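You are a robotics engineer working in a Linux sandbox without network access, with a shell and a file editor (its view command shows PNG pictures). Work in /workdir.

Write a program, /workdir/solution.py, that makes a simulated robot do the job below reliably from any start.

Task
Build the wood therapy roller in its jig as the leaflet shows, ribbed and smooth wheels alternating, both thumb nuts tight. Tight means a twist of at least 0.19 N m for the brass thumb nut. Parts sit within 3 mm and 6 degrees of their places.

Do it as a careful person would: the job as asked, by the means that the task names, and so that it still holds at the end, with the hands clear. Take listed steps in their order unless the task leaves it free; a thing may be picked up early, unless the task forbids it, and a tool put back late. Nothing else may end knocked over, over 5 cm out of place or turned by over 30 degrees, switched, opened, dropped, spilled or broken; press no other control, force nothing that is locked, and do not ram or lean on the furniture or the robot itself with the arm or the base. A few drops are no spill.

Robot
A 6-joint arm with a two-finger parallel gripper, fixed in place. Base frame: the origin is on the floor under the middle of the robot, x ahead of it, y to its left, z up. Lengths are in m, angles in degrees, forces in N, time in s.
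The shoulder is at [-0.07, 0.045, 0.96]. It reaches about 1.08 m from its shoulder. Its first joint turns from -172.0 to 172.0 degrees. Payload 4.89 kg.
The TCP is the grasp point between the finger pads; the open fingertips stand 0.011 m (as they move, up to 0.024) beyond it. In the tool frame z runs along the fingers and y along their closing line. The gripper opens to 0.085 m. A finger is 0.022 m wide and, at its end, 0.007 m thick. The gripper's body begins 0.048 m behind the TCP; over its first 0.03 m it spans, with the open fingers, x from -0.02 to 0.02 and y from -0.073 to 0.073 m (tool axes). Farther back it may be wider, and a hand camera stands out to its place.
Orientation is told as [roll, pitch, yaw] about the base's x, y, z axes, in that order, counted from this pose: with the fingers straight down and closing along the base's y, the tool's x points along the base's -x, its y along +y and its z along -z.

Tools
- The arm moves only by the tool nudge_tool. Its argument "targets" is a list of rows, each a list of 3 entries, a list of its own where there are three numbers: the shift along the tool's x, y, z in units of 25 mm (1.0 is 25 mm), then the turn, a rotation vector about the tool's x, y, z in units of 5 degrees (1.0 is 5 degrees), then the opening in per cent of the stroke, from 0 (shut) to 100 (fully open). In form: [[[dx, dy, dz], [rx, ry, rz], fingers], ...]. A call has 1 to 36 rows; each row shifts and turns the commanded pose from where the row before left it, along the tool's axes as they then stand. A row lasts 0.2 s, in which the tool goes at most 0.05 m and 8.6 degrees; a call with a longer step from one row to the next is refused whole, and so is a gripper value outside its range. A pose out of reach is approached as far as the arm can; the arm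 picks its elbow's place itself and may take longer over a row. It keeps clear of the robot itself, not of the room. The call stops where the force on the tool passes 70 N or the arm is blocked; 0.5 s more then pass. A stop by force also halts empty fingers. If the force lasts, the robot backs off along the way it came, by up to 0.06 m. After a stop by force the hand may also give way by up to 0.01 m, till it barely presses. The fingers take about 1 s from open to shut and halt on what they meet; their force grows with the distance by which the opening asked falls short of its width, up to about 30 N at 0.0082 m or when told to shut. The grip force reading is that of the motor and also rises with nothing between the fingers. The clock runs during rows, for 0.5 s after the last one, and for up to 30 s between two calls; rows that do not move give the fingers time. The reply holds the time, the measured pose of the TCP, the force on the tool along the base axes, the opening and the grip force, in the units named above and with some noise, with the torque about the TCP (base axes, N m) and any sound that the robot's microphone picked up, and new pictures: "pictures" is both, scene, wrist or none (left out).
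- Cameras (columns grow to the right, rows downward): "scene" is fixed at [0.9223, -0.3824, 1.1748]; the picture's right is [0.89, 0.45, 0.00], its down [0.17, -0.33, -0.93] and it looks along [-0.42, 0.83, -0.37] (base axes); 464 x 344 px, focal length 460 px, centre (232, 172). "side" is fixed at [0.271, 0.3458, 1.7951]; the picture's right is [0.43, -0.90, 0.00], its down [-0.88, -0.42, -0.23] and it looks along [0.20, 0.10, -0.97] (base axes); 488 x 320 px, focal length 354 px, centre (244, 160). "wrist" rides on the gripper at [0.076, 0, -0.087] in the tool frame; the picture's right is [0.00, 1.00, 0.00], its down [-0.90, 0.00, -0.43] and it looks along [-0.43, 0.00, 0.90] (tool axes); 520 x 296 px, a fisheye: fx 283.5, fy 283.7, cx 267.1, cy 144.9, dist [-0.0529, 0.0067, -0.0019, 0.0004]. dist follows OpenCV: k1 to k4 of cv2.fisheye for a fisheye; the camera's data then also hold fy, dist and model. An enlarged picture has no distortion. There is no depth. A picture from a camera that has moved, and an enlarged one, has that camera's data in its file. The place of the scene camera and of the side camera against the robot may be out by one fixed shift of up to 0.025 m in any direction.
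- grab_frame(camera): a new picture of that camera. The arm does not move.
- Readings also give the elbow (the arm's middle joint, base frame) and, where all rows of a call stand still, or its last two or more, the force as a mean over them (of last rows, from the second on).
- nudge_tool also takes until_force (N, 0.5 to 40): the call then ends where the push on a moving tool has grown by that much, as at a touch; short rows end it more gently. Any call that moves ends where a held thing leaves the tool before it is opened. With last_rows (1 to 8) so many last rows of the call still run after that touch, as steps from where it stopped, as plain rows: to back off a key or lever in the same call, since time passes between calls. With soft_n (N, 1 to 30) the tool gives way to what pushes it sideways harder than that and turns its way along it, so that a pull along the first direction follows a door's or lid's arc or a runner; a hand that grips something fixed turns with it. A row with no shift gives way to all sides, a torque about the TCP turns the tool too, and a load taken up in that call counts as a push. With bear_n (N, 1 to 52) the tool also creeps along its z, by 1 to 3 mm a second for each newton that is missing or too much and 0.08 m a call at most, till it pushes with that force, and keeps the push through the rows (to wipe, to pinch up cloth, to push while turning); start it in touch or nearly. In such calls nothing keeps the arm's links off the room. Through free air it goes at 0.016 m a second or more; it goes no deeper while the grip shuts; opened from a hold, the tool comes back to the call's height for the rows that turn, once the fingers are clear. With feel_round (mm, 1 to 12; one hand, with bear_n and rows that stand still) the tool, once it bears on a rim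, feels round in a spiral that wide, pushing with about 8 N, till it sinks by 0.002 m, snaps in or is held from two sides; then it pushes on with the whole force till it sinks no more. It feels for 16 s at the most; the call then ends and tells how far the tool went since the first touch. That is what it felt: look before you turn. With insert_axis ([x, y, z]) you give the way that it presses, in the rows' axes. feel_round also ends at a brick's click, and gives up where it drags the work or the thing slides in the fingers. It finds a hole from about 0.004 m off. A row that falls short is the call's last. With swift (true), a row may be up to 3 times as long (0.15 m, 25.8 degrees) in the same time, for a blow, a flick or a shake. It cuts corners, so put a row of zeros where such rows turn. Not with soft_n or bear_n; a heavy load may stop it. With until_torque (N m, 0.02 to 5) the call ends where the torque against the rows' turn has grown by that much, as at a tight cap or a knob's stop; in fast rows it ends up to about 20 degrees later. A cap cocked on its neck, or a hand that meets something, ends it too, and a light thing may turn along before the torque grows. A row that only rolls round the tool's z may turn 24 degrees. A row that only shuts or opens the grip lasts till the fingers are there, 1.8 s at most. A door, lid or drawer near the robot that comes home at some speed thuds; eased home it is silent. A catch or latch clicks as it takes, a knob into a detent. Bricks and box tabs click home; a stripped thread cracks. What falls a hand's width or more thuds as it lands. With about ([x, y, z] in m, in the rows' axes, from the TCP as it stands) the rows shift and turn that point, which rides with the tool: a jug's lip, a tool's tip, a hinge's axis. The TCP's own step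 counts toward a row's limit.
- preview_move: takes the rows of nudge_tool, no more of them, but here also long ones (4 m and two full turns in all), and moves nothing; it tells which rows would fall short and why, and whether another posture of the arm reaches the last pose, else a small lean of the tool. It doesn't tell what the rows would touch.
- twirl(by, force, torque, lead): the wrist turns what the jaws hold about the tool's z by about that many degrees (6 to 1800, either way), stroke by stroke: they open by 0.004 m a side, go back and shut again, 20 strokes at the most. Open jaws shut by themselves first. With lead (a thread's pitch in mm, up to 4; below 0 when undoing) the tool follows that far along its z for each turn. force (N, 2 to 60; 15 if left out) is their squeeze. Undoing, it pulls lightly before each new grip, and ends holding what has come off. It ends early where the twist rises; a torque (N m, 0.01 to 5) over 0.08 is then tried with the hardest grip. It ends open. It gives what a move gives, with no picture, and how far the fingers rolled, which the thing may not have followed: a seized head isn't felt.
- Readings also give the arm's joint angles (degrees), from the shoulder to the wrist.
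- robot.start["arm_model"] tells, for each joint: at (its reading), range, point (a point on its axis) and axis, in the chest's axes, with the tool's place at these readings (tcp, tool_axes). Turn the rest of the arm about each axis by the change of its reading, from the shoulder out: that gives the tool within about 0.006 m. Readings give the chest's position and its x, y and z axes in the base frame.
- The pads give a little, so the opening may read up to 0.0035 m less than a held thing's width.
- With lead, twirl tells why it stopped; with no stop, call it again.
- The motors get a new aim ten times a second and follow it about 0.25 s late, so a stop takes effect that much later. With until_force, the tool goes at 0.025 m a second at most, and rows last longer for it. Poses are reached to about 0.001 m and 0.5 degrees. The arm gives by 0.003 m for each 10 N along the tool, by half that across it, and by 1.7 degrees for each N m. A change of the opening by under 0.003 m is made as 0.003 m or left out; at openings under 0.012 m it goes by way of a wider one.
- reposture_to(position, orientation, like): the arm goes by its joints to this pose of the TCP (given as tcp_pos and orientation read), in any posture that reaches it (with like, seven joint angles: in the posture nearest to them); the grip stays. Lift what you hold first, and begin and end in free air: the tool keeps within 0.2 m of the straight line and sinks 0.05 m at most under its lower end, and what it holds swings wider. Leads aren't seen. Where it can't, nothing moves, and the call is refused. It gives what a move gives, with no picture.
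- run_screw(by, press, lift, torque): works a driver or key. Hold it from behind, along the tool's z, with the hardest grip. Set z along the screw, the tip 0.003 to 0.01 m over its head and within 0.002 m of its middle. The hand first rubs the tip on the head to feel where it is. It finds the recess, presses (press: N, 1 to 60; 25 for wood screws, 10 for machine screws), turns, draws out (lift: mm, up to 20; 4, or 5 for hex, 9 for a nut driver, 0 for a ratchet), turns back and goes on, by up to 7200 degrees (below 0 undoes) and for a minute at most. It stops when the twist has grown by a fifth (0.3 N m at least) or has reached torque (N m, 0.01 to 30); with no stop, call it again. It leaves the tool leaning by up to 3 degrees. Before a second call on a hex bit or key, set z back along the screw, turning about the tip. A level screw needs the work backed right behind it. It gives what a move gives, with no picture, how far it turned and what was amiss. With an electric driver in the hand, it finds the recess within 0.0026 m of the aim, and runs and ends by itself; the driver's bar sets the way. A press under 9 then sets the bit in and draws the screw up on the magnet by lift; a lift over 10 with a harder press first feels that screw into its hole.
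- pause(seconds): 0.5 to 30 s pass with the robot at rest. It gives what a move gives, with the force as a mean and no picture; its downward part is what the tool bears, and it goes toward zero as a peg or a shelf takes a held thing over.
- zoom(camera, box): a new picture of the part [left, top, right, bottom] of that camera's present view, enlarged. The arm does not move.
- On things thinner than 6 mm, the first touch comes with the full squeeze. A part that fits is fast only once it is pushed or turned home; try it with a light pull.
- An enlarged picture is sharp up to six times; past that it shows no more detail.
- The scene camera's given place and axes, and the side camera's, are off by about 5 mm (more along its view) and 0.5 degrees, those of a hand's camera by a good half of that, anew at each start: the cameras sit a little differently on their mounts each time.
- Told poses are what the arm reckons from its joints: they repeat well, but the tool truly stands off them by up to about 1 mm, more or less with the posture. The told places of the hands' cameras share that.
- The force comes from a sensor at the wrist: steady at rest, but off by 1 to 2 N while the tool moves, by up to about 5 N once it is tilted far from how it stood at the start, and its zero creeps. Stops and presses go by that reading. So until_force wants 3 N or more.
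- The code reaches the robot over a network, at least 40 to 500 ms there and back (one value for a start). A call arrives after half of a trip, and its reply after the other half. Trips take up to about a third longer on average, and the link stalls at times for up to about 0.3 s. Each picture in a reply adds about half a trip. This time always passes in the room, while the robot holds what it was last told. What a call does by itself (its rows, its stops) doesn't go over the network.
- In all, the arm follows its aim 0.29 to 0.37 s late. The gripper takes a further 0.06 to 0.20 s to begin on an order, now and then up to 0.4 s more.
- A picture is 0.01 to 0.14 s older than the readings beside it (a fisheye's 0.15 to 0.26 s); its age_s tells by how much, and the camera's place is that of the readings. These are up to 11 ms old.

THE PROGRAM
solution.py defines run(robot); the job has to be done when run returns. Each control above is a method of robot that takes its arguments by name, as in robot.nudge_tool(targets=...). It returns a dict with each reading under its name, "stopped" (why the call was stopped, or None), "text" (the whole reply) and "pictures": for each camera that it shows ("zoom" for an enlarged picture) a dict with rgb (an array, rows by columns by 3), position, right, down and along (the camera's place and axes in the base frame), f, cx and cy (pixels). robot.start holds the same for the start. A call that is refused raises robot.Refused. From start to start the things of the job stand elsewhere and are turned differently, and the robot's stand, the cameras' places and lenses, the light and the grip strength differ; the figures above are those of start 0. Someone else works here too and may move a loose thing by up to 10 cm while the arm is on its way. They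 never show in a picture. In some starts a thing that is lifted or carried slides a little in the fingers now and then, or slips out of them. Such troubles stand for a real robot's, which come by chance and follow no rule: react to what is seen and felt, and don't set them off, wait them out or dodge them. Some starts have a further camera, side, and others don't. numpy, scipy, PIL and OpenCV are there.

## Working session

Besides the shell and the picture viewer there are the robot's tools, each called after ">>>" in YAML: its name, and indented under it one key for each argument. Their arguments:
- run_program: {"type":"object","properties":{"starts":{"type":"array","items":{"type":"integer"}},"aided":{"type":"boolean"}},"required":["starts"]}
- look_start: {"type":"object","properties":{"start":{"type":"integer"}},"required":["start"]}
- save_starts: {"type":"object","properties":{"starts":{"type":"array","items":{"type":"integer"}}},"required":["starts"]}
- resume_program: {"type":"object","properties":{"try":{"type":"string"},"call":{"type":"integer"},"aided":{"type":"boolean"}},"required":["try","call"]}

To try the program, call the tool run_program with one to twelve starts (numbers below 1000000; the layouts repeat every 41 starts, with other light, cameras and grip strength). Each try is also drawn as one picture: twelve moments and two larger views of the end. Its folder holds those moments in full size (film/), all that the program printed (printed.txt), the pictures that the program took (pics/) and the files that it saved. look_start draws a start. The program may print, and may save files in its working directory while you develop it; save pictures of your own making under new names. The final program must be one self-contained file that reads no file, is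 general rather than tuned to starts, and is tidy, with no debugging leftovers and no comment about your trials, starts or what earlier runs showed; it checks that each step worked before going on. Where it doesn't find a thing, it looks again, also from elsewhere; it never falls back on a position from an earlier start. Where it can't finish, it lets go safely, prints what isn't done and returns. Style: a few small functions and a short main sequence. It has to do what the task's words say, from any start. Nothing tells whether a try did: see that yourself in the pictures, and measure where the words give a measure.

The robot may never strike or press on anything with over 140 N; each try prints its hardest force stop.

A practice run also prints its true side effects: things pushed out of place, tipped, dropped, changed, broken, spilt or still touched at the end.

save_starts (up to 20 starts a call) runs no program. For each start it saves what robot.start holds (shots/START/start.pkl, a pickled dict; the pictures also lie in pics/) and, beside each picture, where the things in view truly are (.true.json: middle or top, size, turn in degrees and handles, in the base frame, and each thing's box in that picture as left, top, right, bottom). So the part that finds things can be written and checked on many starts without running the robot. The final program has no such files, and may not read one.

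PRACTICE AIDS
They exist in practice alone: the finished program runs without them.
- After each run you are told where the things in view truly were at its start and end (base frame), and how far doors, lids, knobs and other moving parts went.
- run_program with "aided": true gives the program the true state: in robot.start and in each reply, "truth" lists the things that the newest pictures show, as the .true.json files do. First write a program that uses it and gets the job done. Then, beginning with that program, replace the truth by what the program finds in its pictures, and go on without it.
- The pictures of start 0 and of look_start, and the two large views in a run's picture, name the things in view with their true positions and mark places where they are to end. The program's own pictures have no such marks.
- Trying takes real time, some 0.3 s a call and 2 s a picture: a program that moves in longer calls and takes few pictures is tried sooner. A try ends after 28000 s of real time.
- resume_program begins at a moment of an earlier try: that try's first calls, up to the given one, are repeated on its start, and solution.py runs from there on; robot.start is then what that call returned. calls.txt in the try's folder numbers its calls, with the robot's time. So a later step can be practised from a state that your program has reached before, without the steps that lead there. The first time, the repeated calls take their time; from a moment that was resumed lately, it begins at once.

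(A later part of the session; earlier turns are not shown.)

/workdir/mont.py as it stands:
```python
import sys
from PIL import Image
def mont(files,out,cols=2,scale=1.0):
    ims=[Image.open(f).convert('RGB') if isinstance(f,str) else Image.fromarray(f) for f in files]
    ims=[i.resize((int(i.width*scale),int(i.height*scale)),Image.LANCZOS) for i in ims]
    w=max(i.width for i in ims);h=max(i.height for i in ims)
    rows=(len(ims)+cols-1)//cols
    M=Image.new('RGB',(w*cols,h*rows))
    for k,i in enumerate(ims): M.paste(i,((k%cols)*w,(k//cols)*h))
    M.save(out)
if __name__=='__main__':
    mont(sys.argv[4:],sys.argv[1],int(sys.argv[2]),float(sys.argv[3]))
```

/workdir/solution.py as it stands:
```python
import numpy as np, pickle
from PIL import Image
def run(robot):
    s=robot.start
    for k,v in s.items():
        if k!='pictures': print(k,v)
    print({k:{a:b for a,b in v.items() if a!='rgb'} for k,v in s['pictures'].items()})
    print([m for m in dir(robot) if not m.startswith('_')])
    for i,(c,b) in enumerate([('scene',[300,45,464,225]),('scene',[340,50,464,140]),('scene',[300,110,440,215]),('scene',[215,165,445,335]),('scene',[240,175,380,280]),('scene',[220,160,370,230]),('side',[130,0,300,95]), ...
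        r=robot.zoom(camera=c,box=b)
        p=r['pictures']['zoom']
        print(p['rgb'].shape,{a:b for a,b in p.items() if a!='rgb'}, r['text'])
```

View /workdir/tmp/a.png

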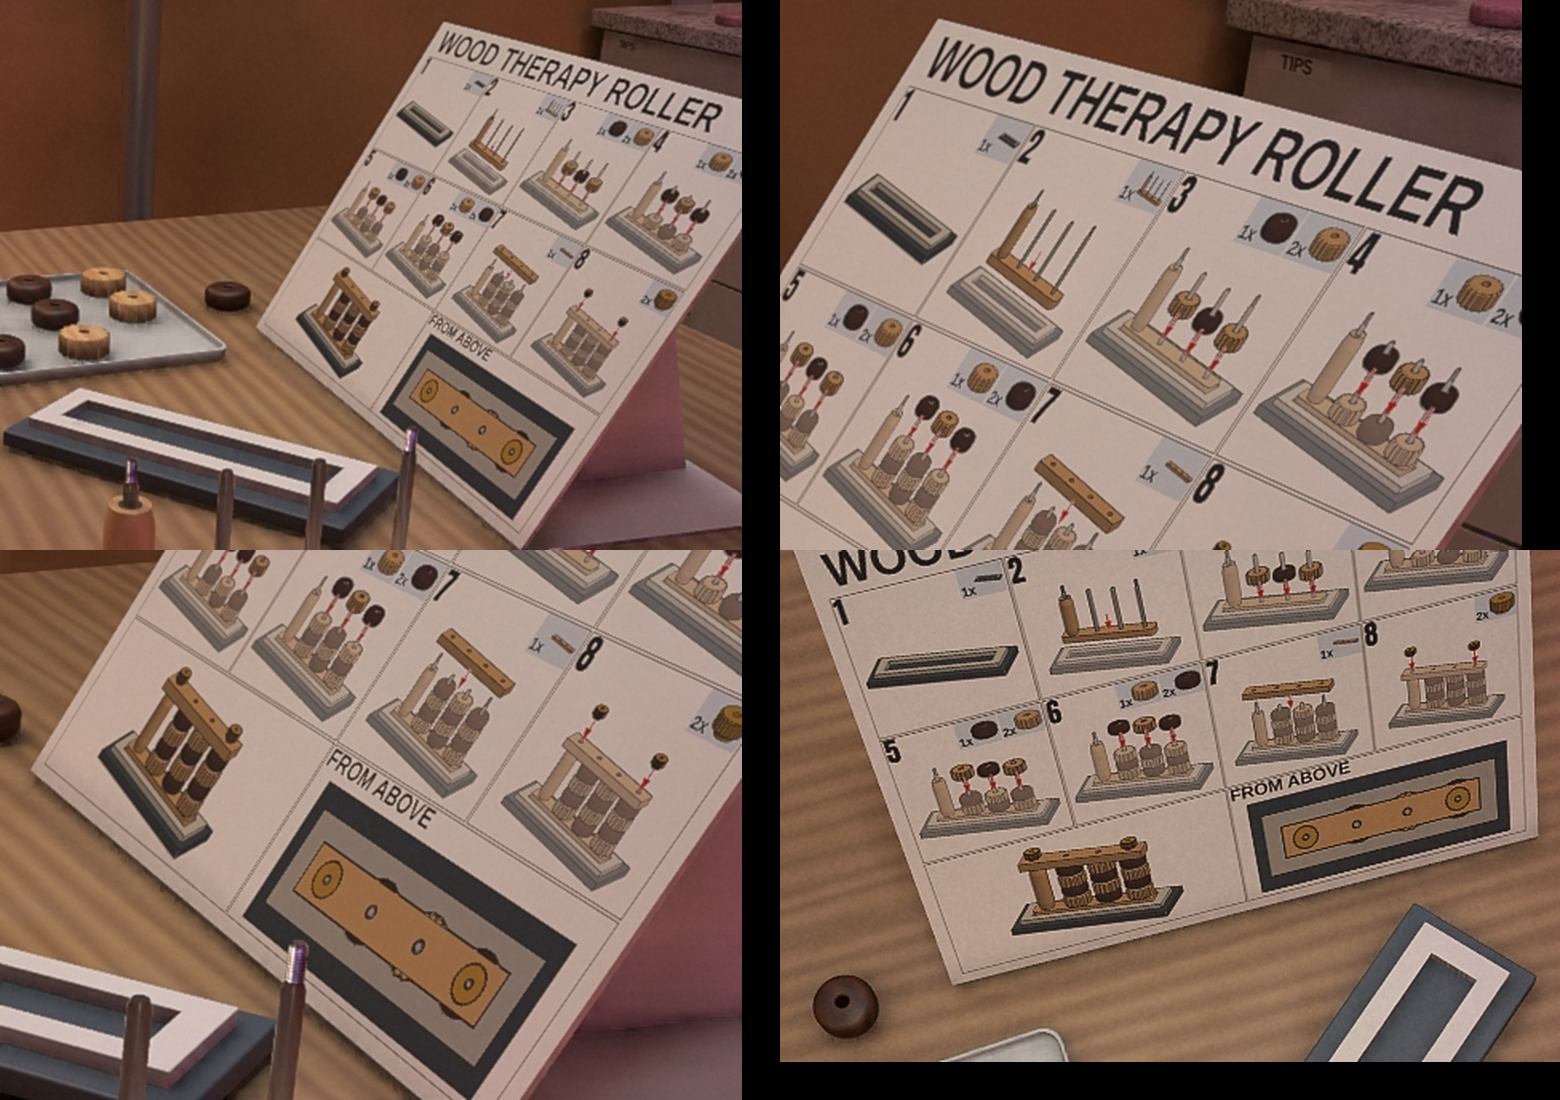

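View /workdir/tmp/b.png

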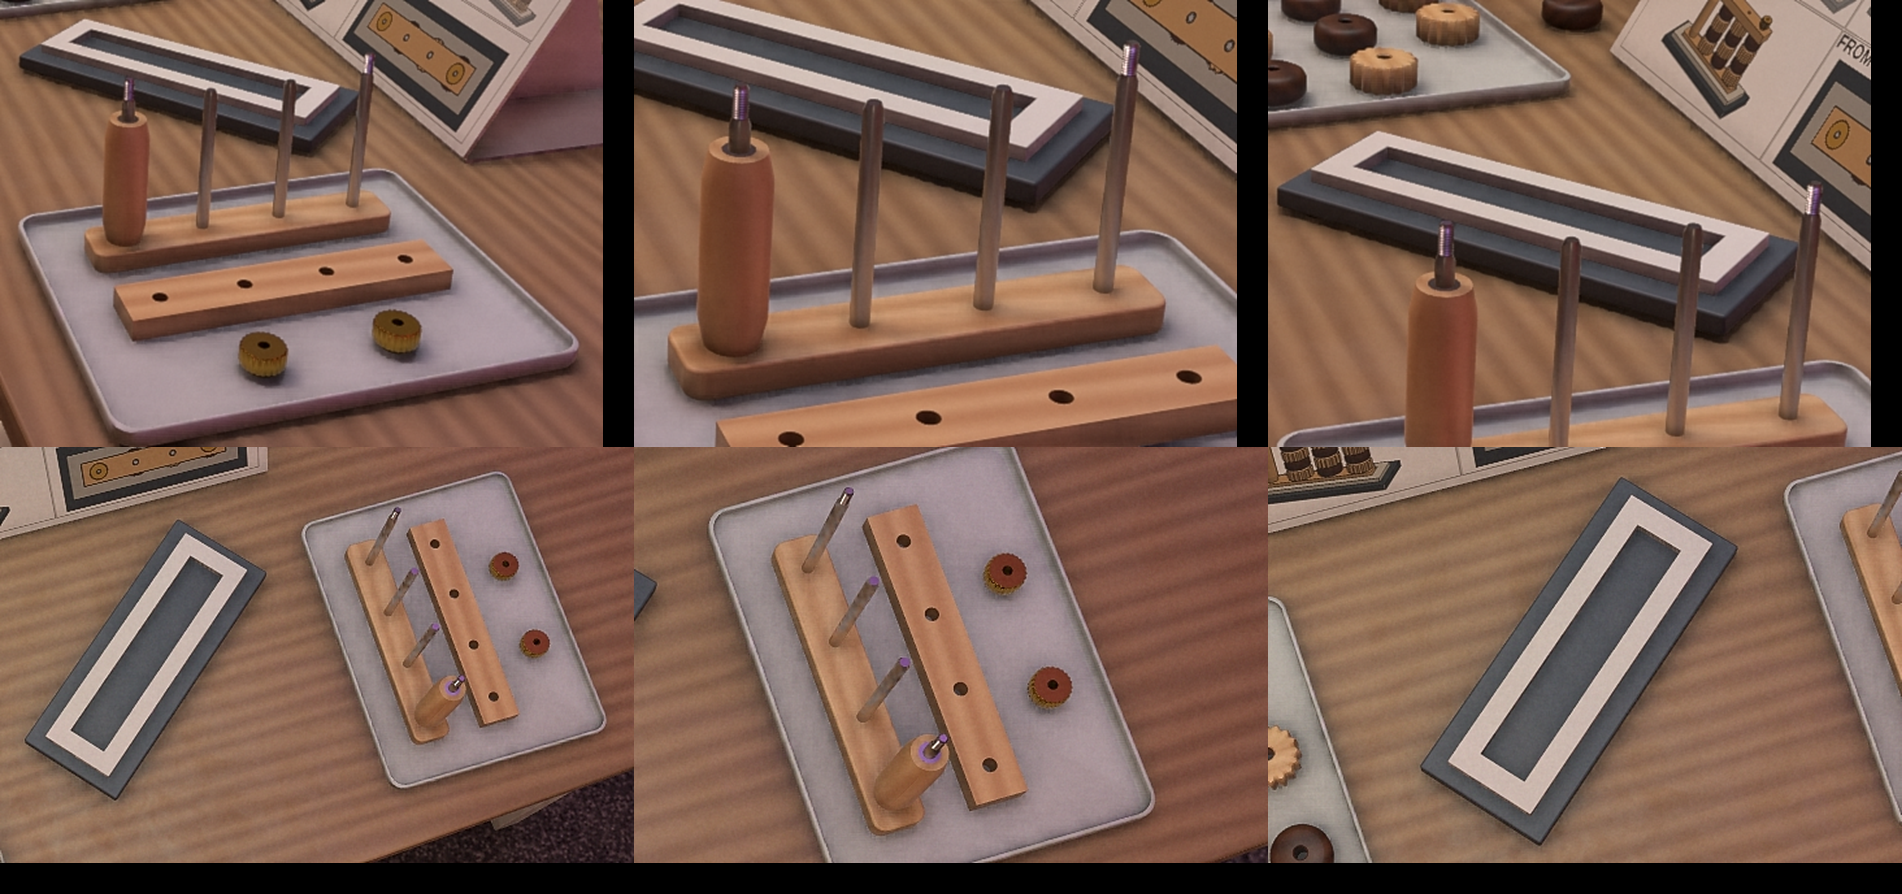

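```bash
cd /workdir; ls shots/1 shots/1/pics; python3 mont.py tmp/a.png 4 1.0 $(for i in $(seq 0 19); do echo shots/$i/pics/000_scene.png; done); python3 mont.py tmp/b.png 4 1.0 $(for i in $(seq 0 19); do ls shots/$i/pics/000_side.png 2>/dev/null; done); python3 mont.py tmp/c.png 4 0.9 $(for i in $(seq 0 19); do echo shots/$i/pics/000_wrist.png; done)
python3 - <<'E'
import pickle,json,glob,numpy as np
for i in range(20):
    s=pickle.load(open(f'shots/{i}/start.pkl','rb'))
    th={}
    for f in glob.glob(f'shots/{i}/pics/*.true.json'):
        for t in json.load(open(f))['things']:
            th[(t['name'],tuple(t['centre']))]=t
    print(i,s['tcp_pos'],s['orientation'],s['chest position'],list(s['pictures']),s['pictures']['scene']['position'],s['pictures']['wrist']['f'],s['pictures']['wrist']['rgb'].shape)
    for k,t in th.items():
        if 'wheel' not in k[0]: print('    ',t['name'],t['centre'],t['size'],t['yaw'],t['foot_top_z'])
    w=np.array([k[1] for k in th if 'wheel' in k[0]]); print('     wheels',sum('ribbed' in k[0] for k in th),sum('smooth' in k[0] for k in th),w.min(0),w.max(0), set(tuple(t['size']) for k,t in th.items() if 'wheel' in k[0]))
E
```

```text
shots/1:
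pics
start.pkl

shots/1/pics:
000_scene.json
000_scene.png
000_scene.true.json
000_side.json
000_side.png
000_side.true.json
000_wrist.json
000_wrist.png
000_wrist.true.json
0 [0.0714, 0.4411, 1.0636] [0.1, -0.1, 0.0] [0.0001, 0.0, 0.9599] ['scene', 'wrist', 'side'] [ 0.9223 -0.3824  1.1748] 283.5 (296, 520, 3)
     roller jig [0.635, 0.461, 0.751] [0.26, 0.1, 0.023] 172.0 [0.74, 0.763]
     roller frame [0.747, 0.26, 0.805] [0.2, 0.034, 0.121] 42.0 [0.744, 0.865]
     side bar [0.791, 0.212, 0.751] [0.2, 0.034, 0.014] 42.0 [0.744, 0.758]
     brass thumb nut [0.798, 0.143, 0.751] [0.026, 0.025, 0.015] -48.0 [0.744, 0.759]
     wheels 6 6 [0.265 0.52  0.75 ] [0.536 0.81  0.754] {(0.044, 0.042, 0.02), (0.043, 0.041, 0.02)}
1 [0.2524, 0.5458, 1.0544] [0.0, 0.0, 0.0] [-0.0, -0.0002, 0.96] ['scene', 'wrist', 'side'] [ 0.8718 -0.7553  1.4008] 283.5 (296, 520, 3)
     roller jig [0.709, 0.357, 0.751] [0.26, 0.1, 0.023] -48.0 [0.74, 0.763]
     roller frame [0.885, 0.199, 0.805] [0.2, 0.034, 0.121] 37.0 [0.744, 0.865]
     side bar [0.924, 0.147, 0.751] [0.2, 0.034, 0.014] 37.0 [0.744, 0.758]
     brass thumb nut [0.926, 0.079, 0.751] [0.026, 0.025, 0.015] -53.0 [0.744, 0.759]
     wheels 6 6 [0.407 0.449 0.75 ] [0.687 0.726 0.754] {(0.044, 0.042, 0.02), (0.043, 0.041, 0.02)}
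2 [0.2997, 0.3942, 1.0045] [0.0, 0.0, 0.1] [0.0001, 0.0001, 0.96] ['scene', 'wrist', 'side'] [-0.1332  0.8339  1.0968] 283.5 (296, 520, 3)
     roller jig [0.636, 0.417, 0.751] [0.26, 0.1, 0.023] -53.0 [0.74, 0.763]
     roller frame [0.803, 0.234, 0.805] [0.2, 0.034, 0.121] 43.0 [0.744, 0.865]
     side bar [0.847, 0.186, 0.751] [0.2, 0.034, 0.014] 43.0 [0.744, 0.758]
     brass thumb nut [0.855, 0.118, 0.751] [0.026, 0.025, 0.015] -47.0 [0.744, 0.759]
     wheels 6 6 [0.278 0.479 0.75 ] [0.633 0.764 0.754] {(0.044, 0.042, 0.02), (0.043, 0.041, 0.02)}
3 [0.5595, 0.0296, 1.0427] [0.0, 0.0, 0.0] [-0.0001, 0.0, 0.9602] ['scene', 'wrist', 'side'] [-0.0535  0.763   1.1944] 283.5 (296, 520, 3)
     roller jig [0.685, 0.466, 0.751] [0.26, 0.1, 0.023] 70.0 [0.74, 0.763]
     roller frame [0.878, 0.279, 0.805] [0.2, 0.034, 0.121] 53.0 [0.744, 0.865]
     side bar [0.929, 0.24, 0.751] [0.2, 0.034, 0.014] 53.0 [0.744, 0.758]
     brass thumb nut [0.949, 0.174, 0.751] [0.026, 0.025, 0.015] -37.0 [0.744, 0.759]
     wheels 6 6 [0.407 0.52  0.75 ] [0.7   0.779 0.754] {(0.044, 0.042, 0.02), (0.043, 0.041, 0.02)}
4 [0.3787, 0.3702, 1.0239] [0.0, 0.0, 0.0] [-0.0, -0.0001, 0.9601] ['scene', 'wrist', 'side'] [ 0.7317 -0.4787  1.1467] 283.5 (296, 520, 3)
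     roller jig [0.59, 0.382, 0.751] [0.26, 0.1, 0.023] 22.0 [0.74, 0.763]
     roller frame [0.782, 0.225, 0.805] [0.2, 0.034, 0.121] 38.0 [0.744, 0.865]
     side bar [0.822, 0.174, 0.751] [0.2, 0.034, 0.014] 38.0 [0.744, 0.758]
     brass thumb nut [0.825, 0.105, 0.751] [0.026, 0.025, 0.015] -52.0 [0.744, 0.759]
     wheels 6 6 [0.265 0.449 0.75 ] [0.55  0.724 0.754] {(0.044, 0.042, 0.02), (0.043, 0.041, 0.02)}
5 [0.5135, 0.224, 1.0121] [0.0, 0.1, 0.0] [0.0, 0.0, 0.9599] ['scene', 'wrist', 'side'] [-0.2191  0.5836  1.2719] 283.5 (296, 520, 3)
     roller jig [0.603, 0.465, 0.751] [0.26, 0.1, 0.023] -170.0 [0.74, 0.763]
     roller frame [0.809, 0.327, 0.805] [0.2, 0.034, 0.121] 44.0 [0.744, 0.865]
     side bar [0.854, 0.28, 0.751] [0.2, 0.034, 0.014] 44.0 [0.744, 0.758]
     brass thumb nut [0.864, 0.212, 0.751] [0.026, 0.025, 0.015] -46.0 [0.744, 0.759]
     wheels 6 6 [0.301 0.552 0.754] [0.572 0.817 0.754] {(0.044, 0.042, 0.02), (0.043, 0.041, 0.02)}
6 [0.3902, 0.5077, 1.0439] [0.0, 0.0, 0.1] [0.0, 0.0001, 0.9601] ['scene', 'wrist', 'side'] [ 0.6544 -0.3413  1.2606] 283.5 (296, 520, 3)
     roller jig [0.552, 0.489, 0.751] [0.26, 0.1, 0.023] -43.0 [0.74, 0.763]
     roller frame [0.741, 0.316, 0.805] [0.2, 0.034, 0.121] 30.0 [0.744, 0.865]
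     side bar [0.774, 0.26, 0.751] [0.2, 0.034, 0.014] 30.0 [0.744, 0.758]
     brass thumb nut [0.767, 0.191, 0.751] [0.026, 0.025, 0.015] -60.0 [0.744, 0.759]
     wheels 6 6 [0.233 0.538 0.75 ] [0.519 0.812 0.754] {(0.044, 0.042, 0.02), (0.043, 0.041, 0.02)}
7 [0.2043, 0.5107, 0.9924] [0.1, 0.0, -0.1] [-0.0001, -0.0001, 0.96] ['scene', 'wrist', 'side'] [ 1.0175 -0.4226  1.0466] 283.5 (296, 520, 3)
     roller jig [0.703, 0.354, 0.751] [0.26, 0.1, 0.023] -124.0 [0.74, 0.763]
     roller frame [0.851, 0.216, 0.805] [0.2, 0.034, 0.121] 50.0 [0.744, 0.865]
     side bar [0.901, 0.174, 0.751] [0.2, 0.034, 0.014] 50.0 [0.744, 0.758]
     brass thumb nut [0.918, 0.108, 0.751] [0.026, 0.025, 0.015] -40.0 [0.744, 0.759]
     wheels 6 6 [0.336 0.449 0.75 ] [0.665 0.715 0.754] {(0.044, 0.042, 0.02), (0.043, 0.041, 0.02)}
8 [0.5896, 0.1086, 1.0633] [0.1, 0.1, 0.0] [0.0, 0.0, 0.9599] ['scene', 'wrist', 'side'] [ 0.8735 -0.3638  1.1116] 283.5 (296, 520, 3)
     roller jig [0.534, 0.451, 0.751] [0.26, 0.1, 0.023] -140.0 [0.74, 0.763]
     roller frame [0.772, 0.294, 0.805] [0.2, 0.034, 0.121] 25.0 [0.744, 0.865]
     side bar [0.799, 0.235, 0.751] [0.2, 0.034, 0.014] 25.0 [0.744, 0.758]
     brass thumb nut [0.787, 0.167, 0.751] [0.026, 0.025, 0.015] -65.0 [0.744, 0.759]
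     wheels 6 6 [0.255 0.52  0.75 ] [0.551 0.791 0.754] {(0.044, 0.042, 0.02), (0.043, 0.041, 0.02)}
9 [0.3985, 0.2587, 0.9875] [0.0, 0.0, 0.0] [0.0001, 0.0001, 0.9599] ['scene', 'wrist', 'side'] [-0.1342  0.9169  1.0503] 283.5 (296, 520, 3)
     roller jig [0.61, 0.506, 0.751] [0.26, 0.1, 0.023] 14.0 [0.74, 0.763]
     roller frame [0.747, 0.307, 0.805] [0.2, 0.034, 0.121] 44.0 [0.744, 0.865]
     side bar [0.792, 0.26, 0.751] [0.2, 0.034, 0.014] 44.0 [0.744, 0.758]
     brass thumb nut [0.802, 0.192, 0.751] [0.026, 0.025, 0.015] -46.0 [0.744, 0.759]
     wheels 6 6 [0.301 0.555 0.754] [0.562 0.817 0.754] {(0.044, 0.042, 0.02), (0.043, 0.041, 0.02)}
10 [0.3743, 0.4546, 1.0565] [0.0, 0.0, 0.0] [0.0, -0.0, 0.96] ['scene', 'wrist', 'side'] [ 0.7895 -0.3769  1.2013] 283.5 (296, 520, 3)
     roller jig [0.737, 0.468, 0.751] [0.26, 0.1, 0.023] -124.0 [0.74, 0.763]
     roller frame [0.894, 0.318, 0.805] [0.2, 0.034, 0.121] 15.0 [0.744, 0.865]
     side bar [0.911, 0.255, 0.751] [0.2, 0.034, 0.014] 15.0 [0.744, 0.758]
     brass thumb nut [0.888, 0.19, 0.751] [0.026, 0.025, 0.015] -75.0 [0.744, 0.759]
     wheels 6 6 [0.385 0.522 0.75 ] [0.667 0.783 0.754] {(0.044, 0.042, 0.02), (0.043, 0.041, 0.02)}
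11 [0.2672, 0.427, 1.0016] [0.0, 0.0, 0.1] [0.0001, -0.0001, 0.9599] ['scene', 'wrist', 'side'] [ 0.6396 -0.3662  1.2318] 283.5 (296, 520, 3)
     roller jig [0.616, 0.469, 0.751] [0.26, 0.1, 0.023] -132.0 [0.74, 0.763]
     roller frame [0.745, 0.315, 0.805] [0.2, 0.034, 0.121] 51.0 [0.744, 0.865]
     side bar [0.796, 0.274, 0.751] [0.2, 0.034, 0.014] 51.0 [0.744, 0.758]
     brass thumb nut [0.814, 0.208, 0.751] [0.026, 0.025, 0.015] -39.0 [0.744, 0.759]
     wheels 6 6 [0.304 0.559 0.754] [0.566 0.82  0.754] {(0.044, 0.042, 0.02), (0.043, 0.041, 0.02)}
12 [0.5202, 0.3514, 1.0368] [0.0, 0.1, 0.0] [-0.0001, 0.0002, 0.9602] ['scene', 'wrist', 'side'] [ 0.8991 -0.424   1.1867] 283.5 (296, 520, 3)
     roller jig [0.711, 0.413, 0.751] [0.26, 0.1, 0.023] 40.0 [0.74, 0.763]
     roller frame [0.878, 0.219, 0.805] [0.2, 0.034, 0.121] 31.0 [0.744, 0.865]
     side bar [0.911, 0.163, 0.751] [0.2, 0.034, 0.014] 31.0 [0.744, 0.758]
     brass thumb nut [0.906, 0.094, 0.751] [0.026, 0.025, 0.015] -59.0 [0.744, 0.759]
     wheels 6 6 [0.397 0.46  0.75 ] [0.705 0.721 0.754] {(0.044, 0.042, 0.02), (0.043, 0.041, 0.02)}
13 [0.2771, 0.39, 1.0547] [0.0, 0.0, 0.0] [-0.0001, -0.0001, 0.96] ['scene', 'wrist', 'side'] [-0.4068  0.9339  1.3266] 283.5 (296, 520, 3)
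     roller jig [0.734, 0.468, 0.751] [0.26, 0.1, 0.023] -159.0 [0.74, 0.763]
     roller frame [0.872, 0.33, 0.805] [0.2, 0.034, 0.121] 32.0 [0.744, 0.865]
     side bar [0.907, 0.275, 0.751] [0.2, 0.034, 0.014] 32.0 [0.744, 0.758]
     brass thumb nut [0.903, 0.206, 0.751] [0.026, 0.025, 0.015] -58.0 [0.744, 0.759]
     wheels 6 6 [0.371 0.555 0.754] [0.632 0.827 0.754] {(0.044, 0.042, 0.02), (0.043, 0.041, 0.02)}
14 [0.0429, 0.5603, 0.9838] [0.0, 0.0, 0.0] [0.0002, -0.0001, 0.9601] ['scene', 'wrist', 'side'] [ 0.8422 -0.7793  1.1239] 283.5 (296, 520, 3)
     roller jig [0.604, 0.45, 0.751] [0.26, 0.1, 0.023] 130.0 [0.74, 0.763]
     roller frame [0.751, 0.252, 0.805] [0.2, 0.034, 0.121] 48.0 [0.744, 0.865]
     side bar [0.8, 0.208, 0.751] [0.2, 0.034, 0.014] 48.0 [0.744, 0.758]
     brass thumb nut [0.815, 0.141, 0.751] [0.026, 0.025, 0.015] -42.0 [0.744, 0.759]
     wheels 6 6 [0.265 0.52  0.75 ] [0.564 0.779 0.754] {(0.044, 0.042, 0.02), (0.043, 0.041, 0.02)}
15 [0.4608, 0.4378, 1.0014] [0.0, 0.0, 0.0] [0.0001, 0.0, 0.9601] ['scene', 'wrist', 'side'] [-0.1438  0.442   1.1877] 283.5 (296, 520, 3)
     roller jig [0.709, 0.399, 0.751] [0.26, 0.1, 0.023] 78.0 [0.74, 0.763]
     roller frame [0.846, 0.191, 0.805] [0.2, 0.034, 0.121] 45.0 [0.744, 0.865]
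     side bar [0.893, 0.145, 0.751] [0.2, 0.034, 0.014] 45.0 [0.744, 0.758]
     brass thumb nut [0.905, 0.077, 0.751] [0.026, 0.025, 0.015] -45.0 [0.744, 0.759]
     wheels 6 6 [0.411 0.467 0.754] [0.673 0.729 0.754] {(0.044, 0.042, 0.02), (0.043, 0.041, 0.02)}
16 [0.4644, 0.4182, 1.0832] [0.0, 0.0, 0.0] [-0.0001, -0.0, 0.96] ['scene', 'wrist', 'side'] [-0.1789  0.3903  1.1506] 283.5 (296, 520, 3)
     roller jig [0.683, 0.393, 0.751] [0.26, 0.1, 0.023] -140.0 [0.74, 0.763]
     roller frame [0.857, 0.278, 0.805] [0.2, 0.034, 0.121] 20.0 [0.744, 0.865]
     side bar [0.879, 0.217, 0.751] [0.2, 0.034, 0.014] 20.0 [0.744, 0.758]
     brass thumb nut [0.86, 0.151, 0.751] [0.026, 0.025, 0.015] -70.0 [0.744, 0.759]
     wheels 6 6 [0.371 0.484 0.75 ] [0.653 0.762 0.754] {(0.044, 0.042, 0.02), (0.043, 0.041, 0.02)}
17 [0.1784, 0.4226, 1.0362] [0.0, 0.0, -0.1] [0.0001, -0.0002, 0.9598] ['scene', 'wrist', 'side'] [ 0.6489 -0.5286  1.1856] 283.5 (296, 520, 3)
     roller jig [0.683, 0.38, 0.751] [0.26, 0.1, 0.023] -135.0 [0.74, 0.763]
     roller frame [0.851, 0.19, 0.805] [0.2, 0.034, 0.121] 50.0 [0.744, 0.865]
     side bar [0.9, 0.148, 0.751] [0.2, 0.034, 0.014] 50.0 [0.744, 0.758]
     brass thumb nut [0.917, 0.082, 0.751] [0.026, 0.025, 0.015] -40.0 [0.744, 0.759]
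     wheels 6 6 [0.414 0.46  0.75 ] [0.69  0.733 0.754] {(0.044, 0.042, 0.02), (0.043, 0.041, 0.02)}
18 [0.4505, 0.1813, 1.0806] [0.0, 0.0, 0.0] [-0.0, -0.0001, 0.96] ['scene', 'wrist', 'side'] [ 0.9821 -0.4275  1.1414] 283.5 (296, 520, 3)
     roller jig [0.704, 0.436, 0.751] [0.26, 0.1, 0.023] 50.0 [0.74, 0.763]
     roller frame [0.882, 0.247, 0.805] [0.2, 0.034, 0.121] 56.0 [0.744, 0.865]
     side bar [0.936, 0.211, 0.751] [0.2, 0.034, 0.014] 56.0 [0.744, 0.758]
     brass thumb nut [0.96, 0.147, 0.751] [0.026, 0.025, 0.015] -34.0 [0.744, 0.759]
     wheels 6 6 [0.407 0.52  0.754] [0.668 0.781 0.754] {(0.044, 0.042, 0.02), (0.043, 0.041, 0.02)}
19 [0.5099, 0.2324, 0.9907] [0.0, 0.0, 0.0] [0.0, -0.0, 0.9601] ['scene', 'wrist', 'side'] [ 1.011  -0.3225  1.0971] 283.5 (296, 520, 3)
     roller jig [0.586, 0.445, 0.751] [0.26, 0.1, 0.023] 33.0 [0.74, 0.763]
     roller frame [0.76, 0.27, 0.805] [0.2, 0.034, 0.121] 39.0 [0.744, 0.865]
     side bar [0.801, 0.219, 0.751] [0.2, 0.034, 0.014] 39.0 [0.744, 0.758]
     brass thumb nut [0.805, 0.151, 0.751] [0.026, 0.025, 0.015] -51.0 [0.744, 0.759]
     wheels 6 6 [0.265 0.52  0.75 ] [0.57  0.781 0.754] {(0.044, 0.042, 0.02), (0.043, 0.041, 0.02)}
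```

View /workdir/tmp/a.png

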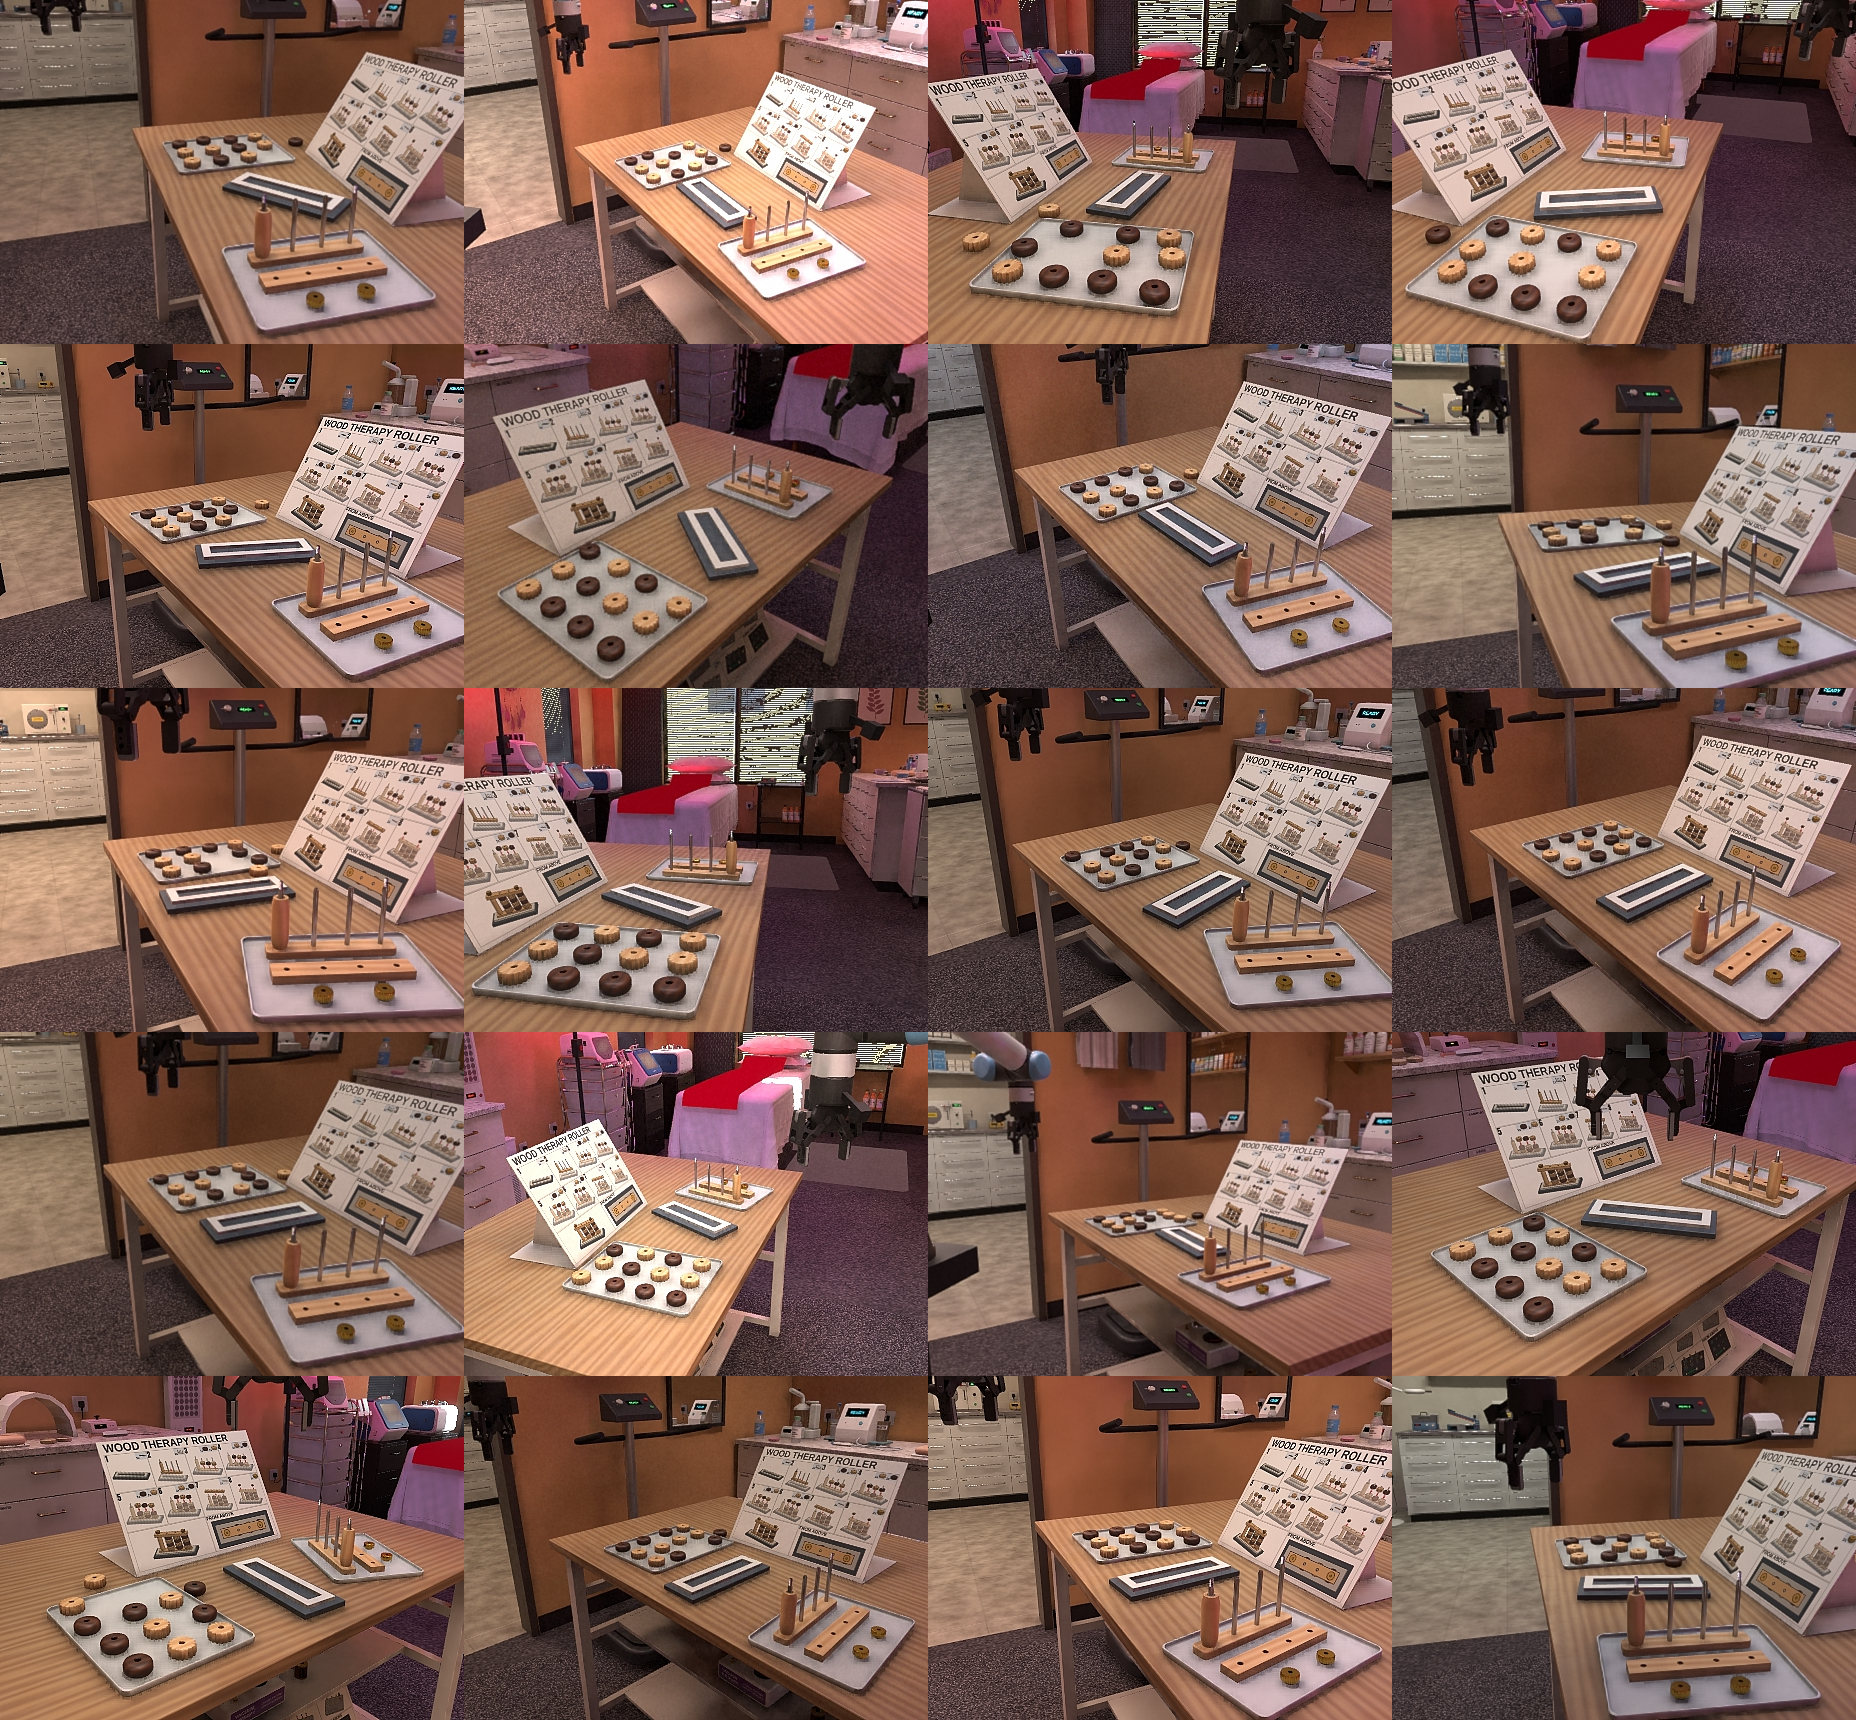

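View /workdir/tmp/b.png

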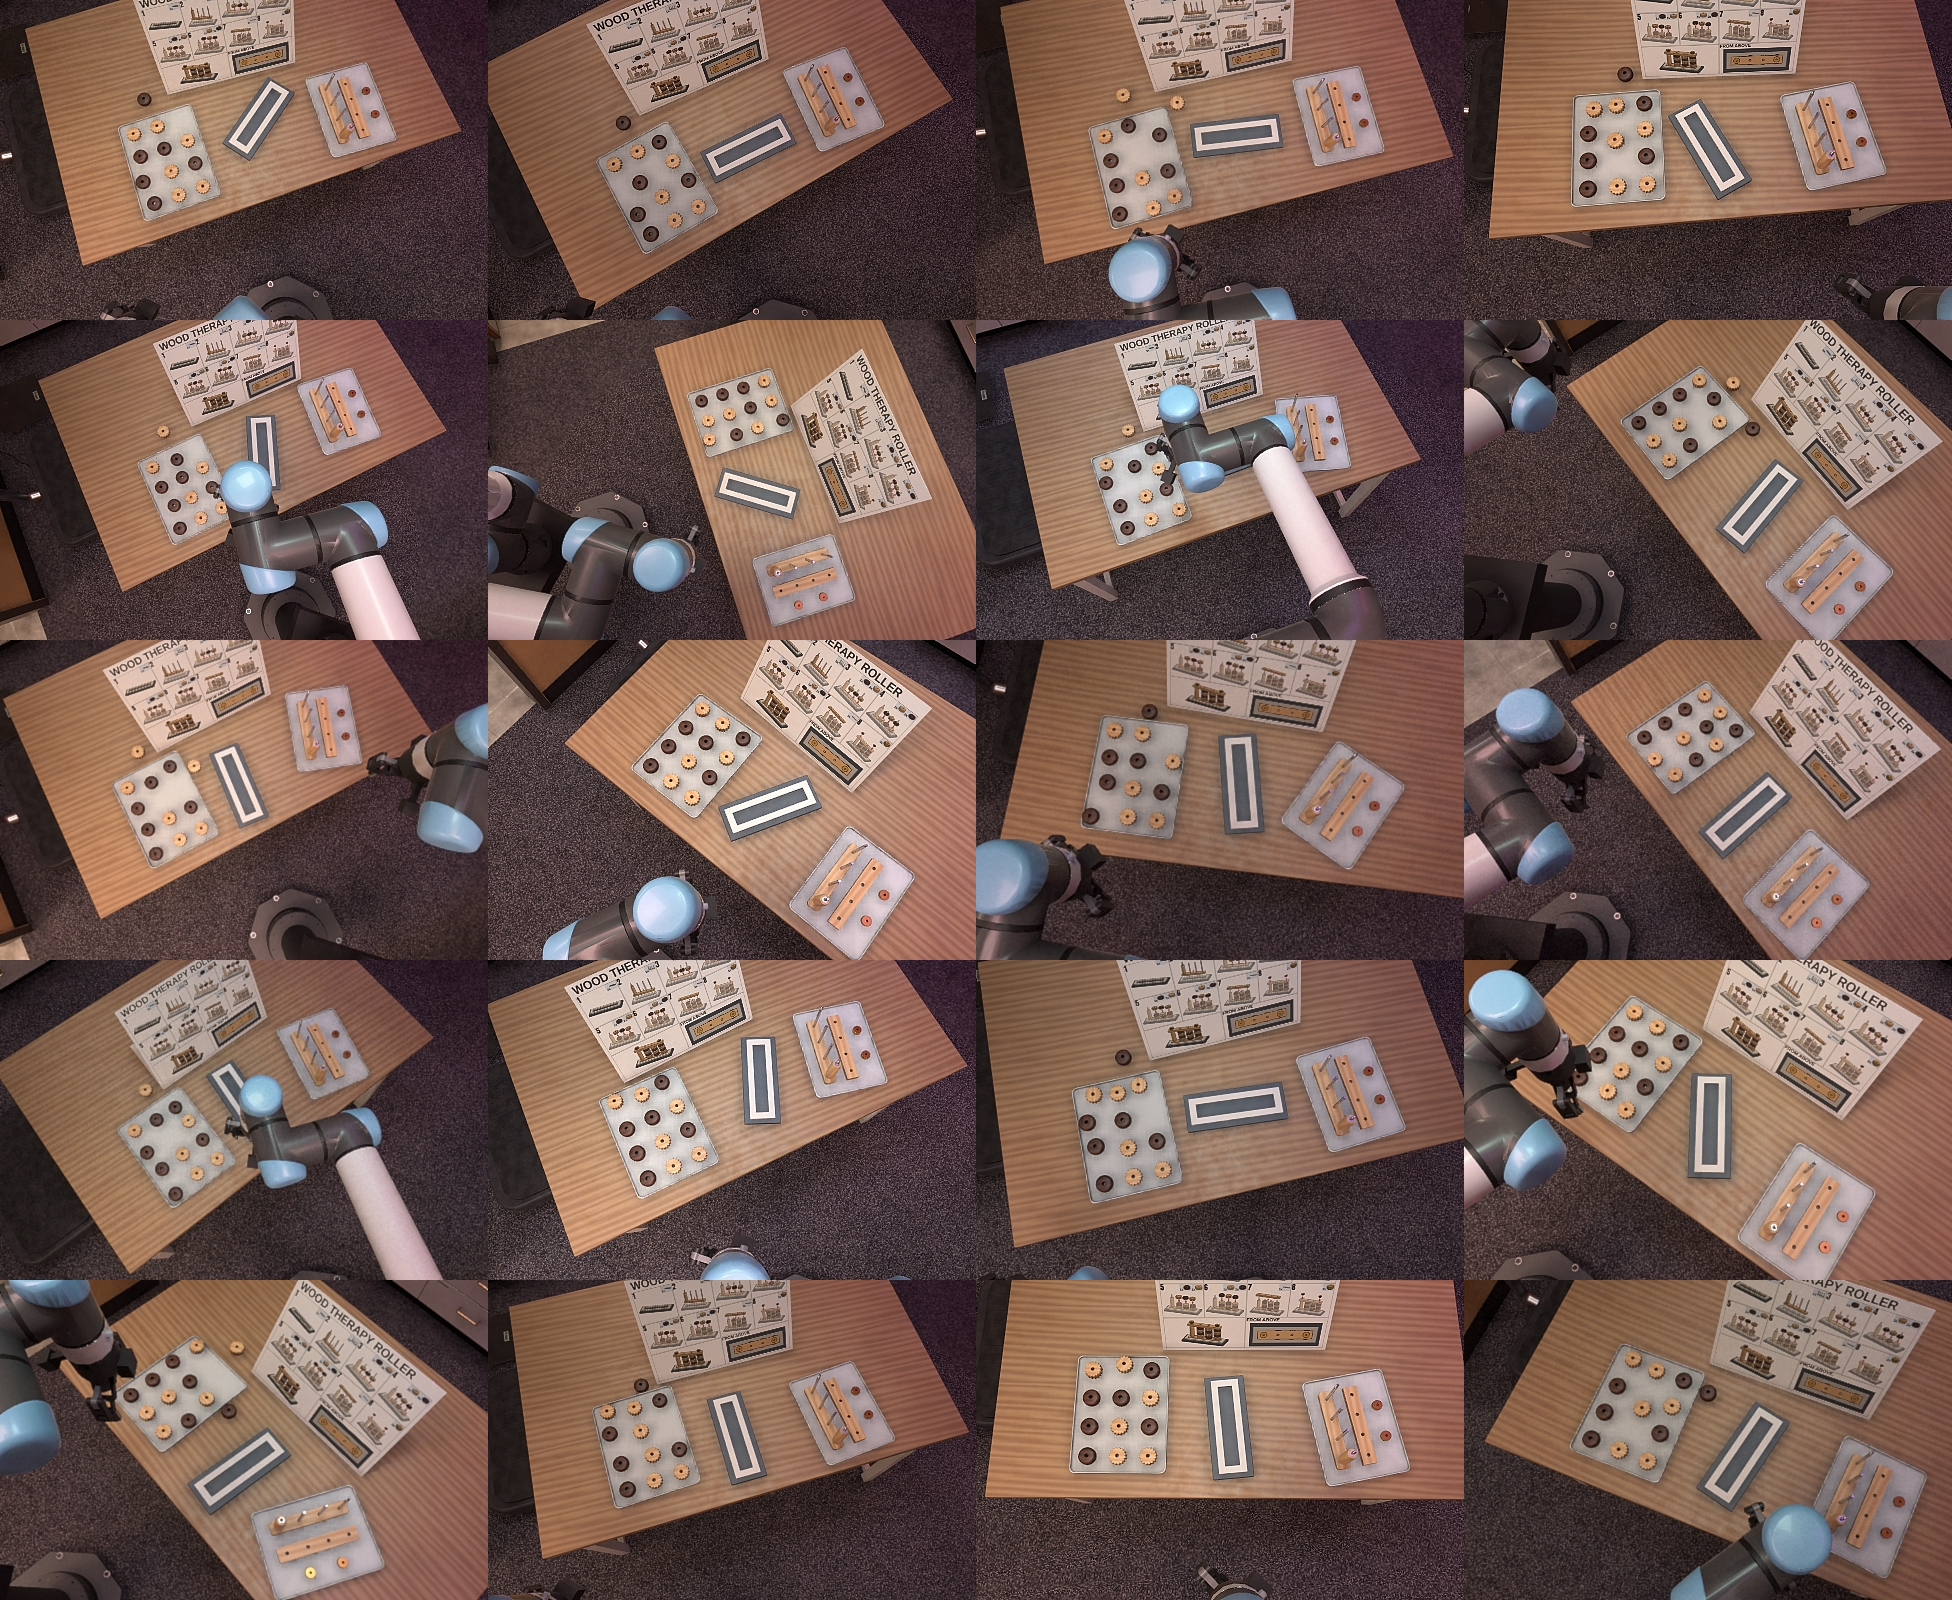

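```bash
cd /workdir; cat > explib.py <<'E'
import numpy as np, pickle, time
from scipy.spatial.transform import Rotation as Rot
DOWN=np.diag([-1.,1.,-1.])
def pose(r):
    return np.array(r['tcp_pos'],float), Rot.from_euler('xyz',r['orientation'],degrees=True).as_matrix()@DOWN
def ori(yaw,tilt=0):
    return Rot.from_euler('z',yaw,degrees=True).as_matrix()@Rot.from_euler('y',-tilt,degrees=True).as_matrix()@DOWN
class A:
    def __init__(s,robot):
        s.robot=robot; s.r=robot.start; s.g=100.; s.shots=[]
    def rows(s,p,R,step=0.04,turn=8,frm=None):
        p0,R0=frm or pose(s.r)
        rv=Rot.from_matrix(R0.T@R).as_rotvec()
        n=int(max(1,np.ceil(np.linalg.norm(p-p0)/step),np.ceil(np.degrees(np.linalg.norm(rv))/turn)))
        out=[];Rc=R0
        for i in range(n):
            out.append([(Rc.T@(p-p0)/n/0.025).tolist(),(np.degrees(rv)/n/5).tolist(),s.g])
            Rc=Rc@Rot.from_rotvec(rv/n).as_matrix()
        return out
    def call(s,rows,**k):
        s.r=s.robot.nudge_tool(targets=rows,**k); return s.r
    def go(s,p,R,step=0.04,turn=8,hold=1,**k):
        p=np.array(p,float)
        rows=s.rows(p,R,step,turn)+[[[0,0,0],[0,0,0],s.g]]*hold
        for i in range(0,len(rows),36): s.call(rows[i:i+36],**k)
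        q,Q=pose(s.r)
        print('go t=%.1f'%s.r['clock'],p.round(4),'err',((q-p)*1000).round(1),np.degrees(Rot.from_matrix(Q@R.T).as_rotvec()).round(2),s.r['stopped'],s.r['force'],s.r['wrist_torque'],s.r['grip_width'])
    def grip(s,g):
        s.g=g; s.call([[[0,0,0],[0,0,0],g]]); print('grip',g,s.r['grip_width'],s.r['gripper_force'],s.r['force'],s.r['clock'])
    def keep(s,r,tag):
        for k,v in r['pictures'].items():
            s.shots.append(dict(v,tag=tag,cam=k,pose=pose(s.r),truth=r.get('truth')))
        pickle.dump(s.shots,open('shots.pkl','wb'))
    def snap(s,tag='',cam='wrist'):
        r=s.robot.grab_frame(camera=cam); s.keep(r,tag); return r
    def zoom(s,box,tag='',cam='wrist'):
        r=s.robot.zoom(camera=cam,box=box); s.keep(r,tag); return r
def thing(r,name): return [t for t in r['truth'] if t['name']==name]
def u(yaw): return np.array([np.cos(np.radians(yaw)),np.sin(np.radians(yaw)),0])
Z=np.array([0,0,1.])
E
cat > m1.py <<'E'
def run(robot):
    a=A(robot); s=robot.start
    jig=thing(s,'roller jig')[0]; fr=thing(s,'roller frame')[0]; bar=thing(s,'side bar')[0]
    a.go([0.45,0.35,1.08],ori(38)); print(a.r['text']); r=a.snap('survey'); print(r.keys(), r['text'])
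    c=np.array(jig['centre'])
    for yaw in (-8,82,-98):
        a.go(c-0.02*u(yaw)+0.16*Z,ori(yaw)); a.snap('jig'); r=a.zoom([140,10,400,158],'jigz'); print({k:v for k,v in r['pictures']['zoom'].items() if k!='rgb'})
    c=np.array(fr['centre']); 
    a.go(c+0.16*Z,ori(42)); a.snap('frame'); a.zoom([140,10,400,158],'framez')
    a.go(c+0.13*Z-0.03*u(132),ori(132)); a.snap('frame'); a.zoom([140,50,400,198],'framez')
    a.go(c+0.13*Z-0.03*u(-48),ori(-48)); a.snap('frame'); a.zoom([140,50,400,198],'framez')
    c=np.array(bar['centre'])
    a.go(c+0.15*Z+0.03*u(-48),ori(-48)); a.snap('bar'); a.zoom([140,0,400,148],'barz')
    a.go([0.6,0.4,1.0],ori(38))
    a.go([0.37,0.624,0.87],ori(45)); a.snap('wheels'); a.zoom([180,40,360,142],'wz')
E
cat explib.py m1.py > solution.py
```

```text
(no output)
```

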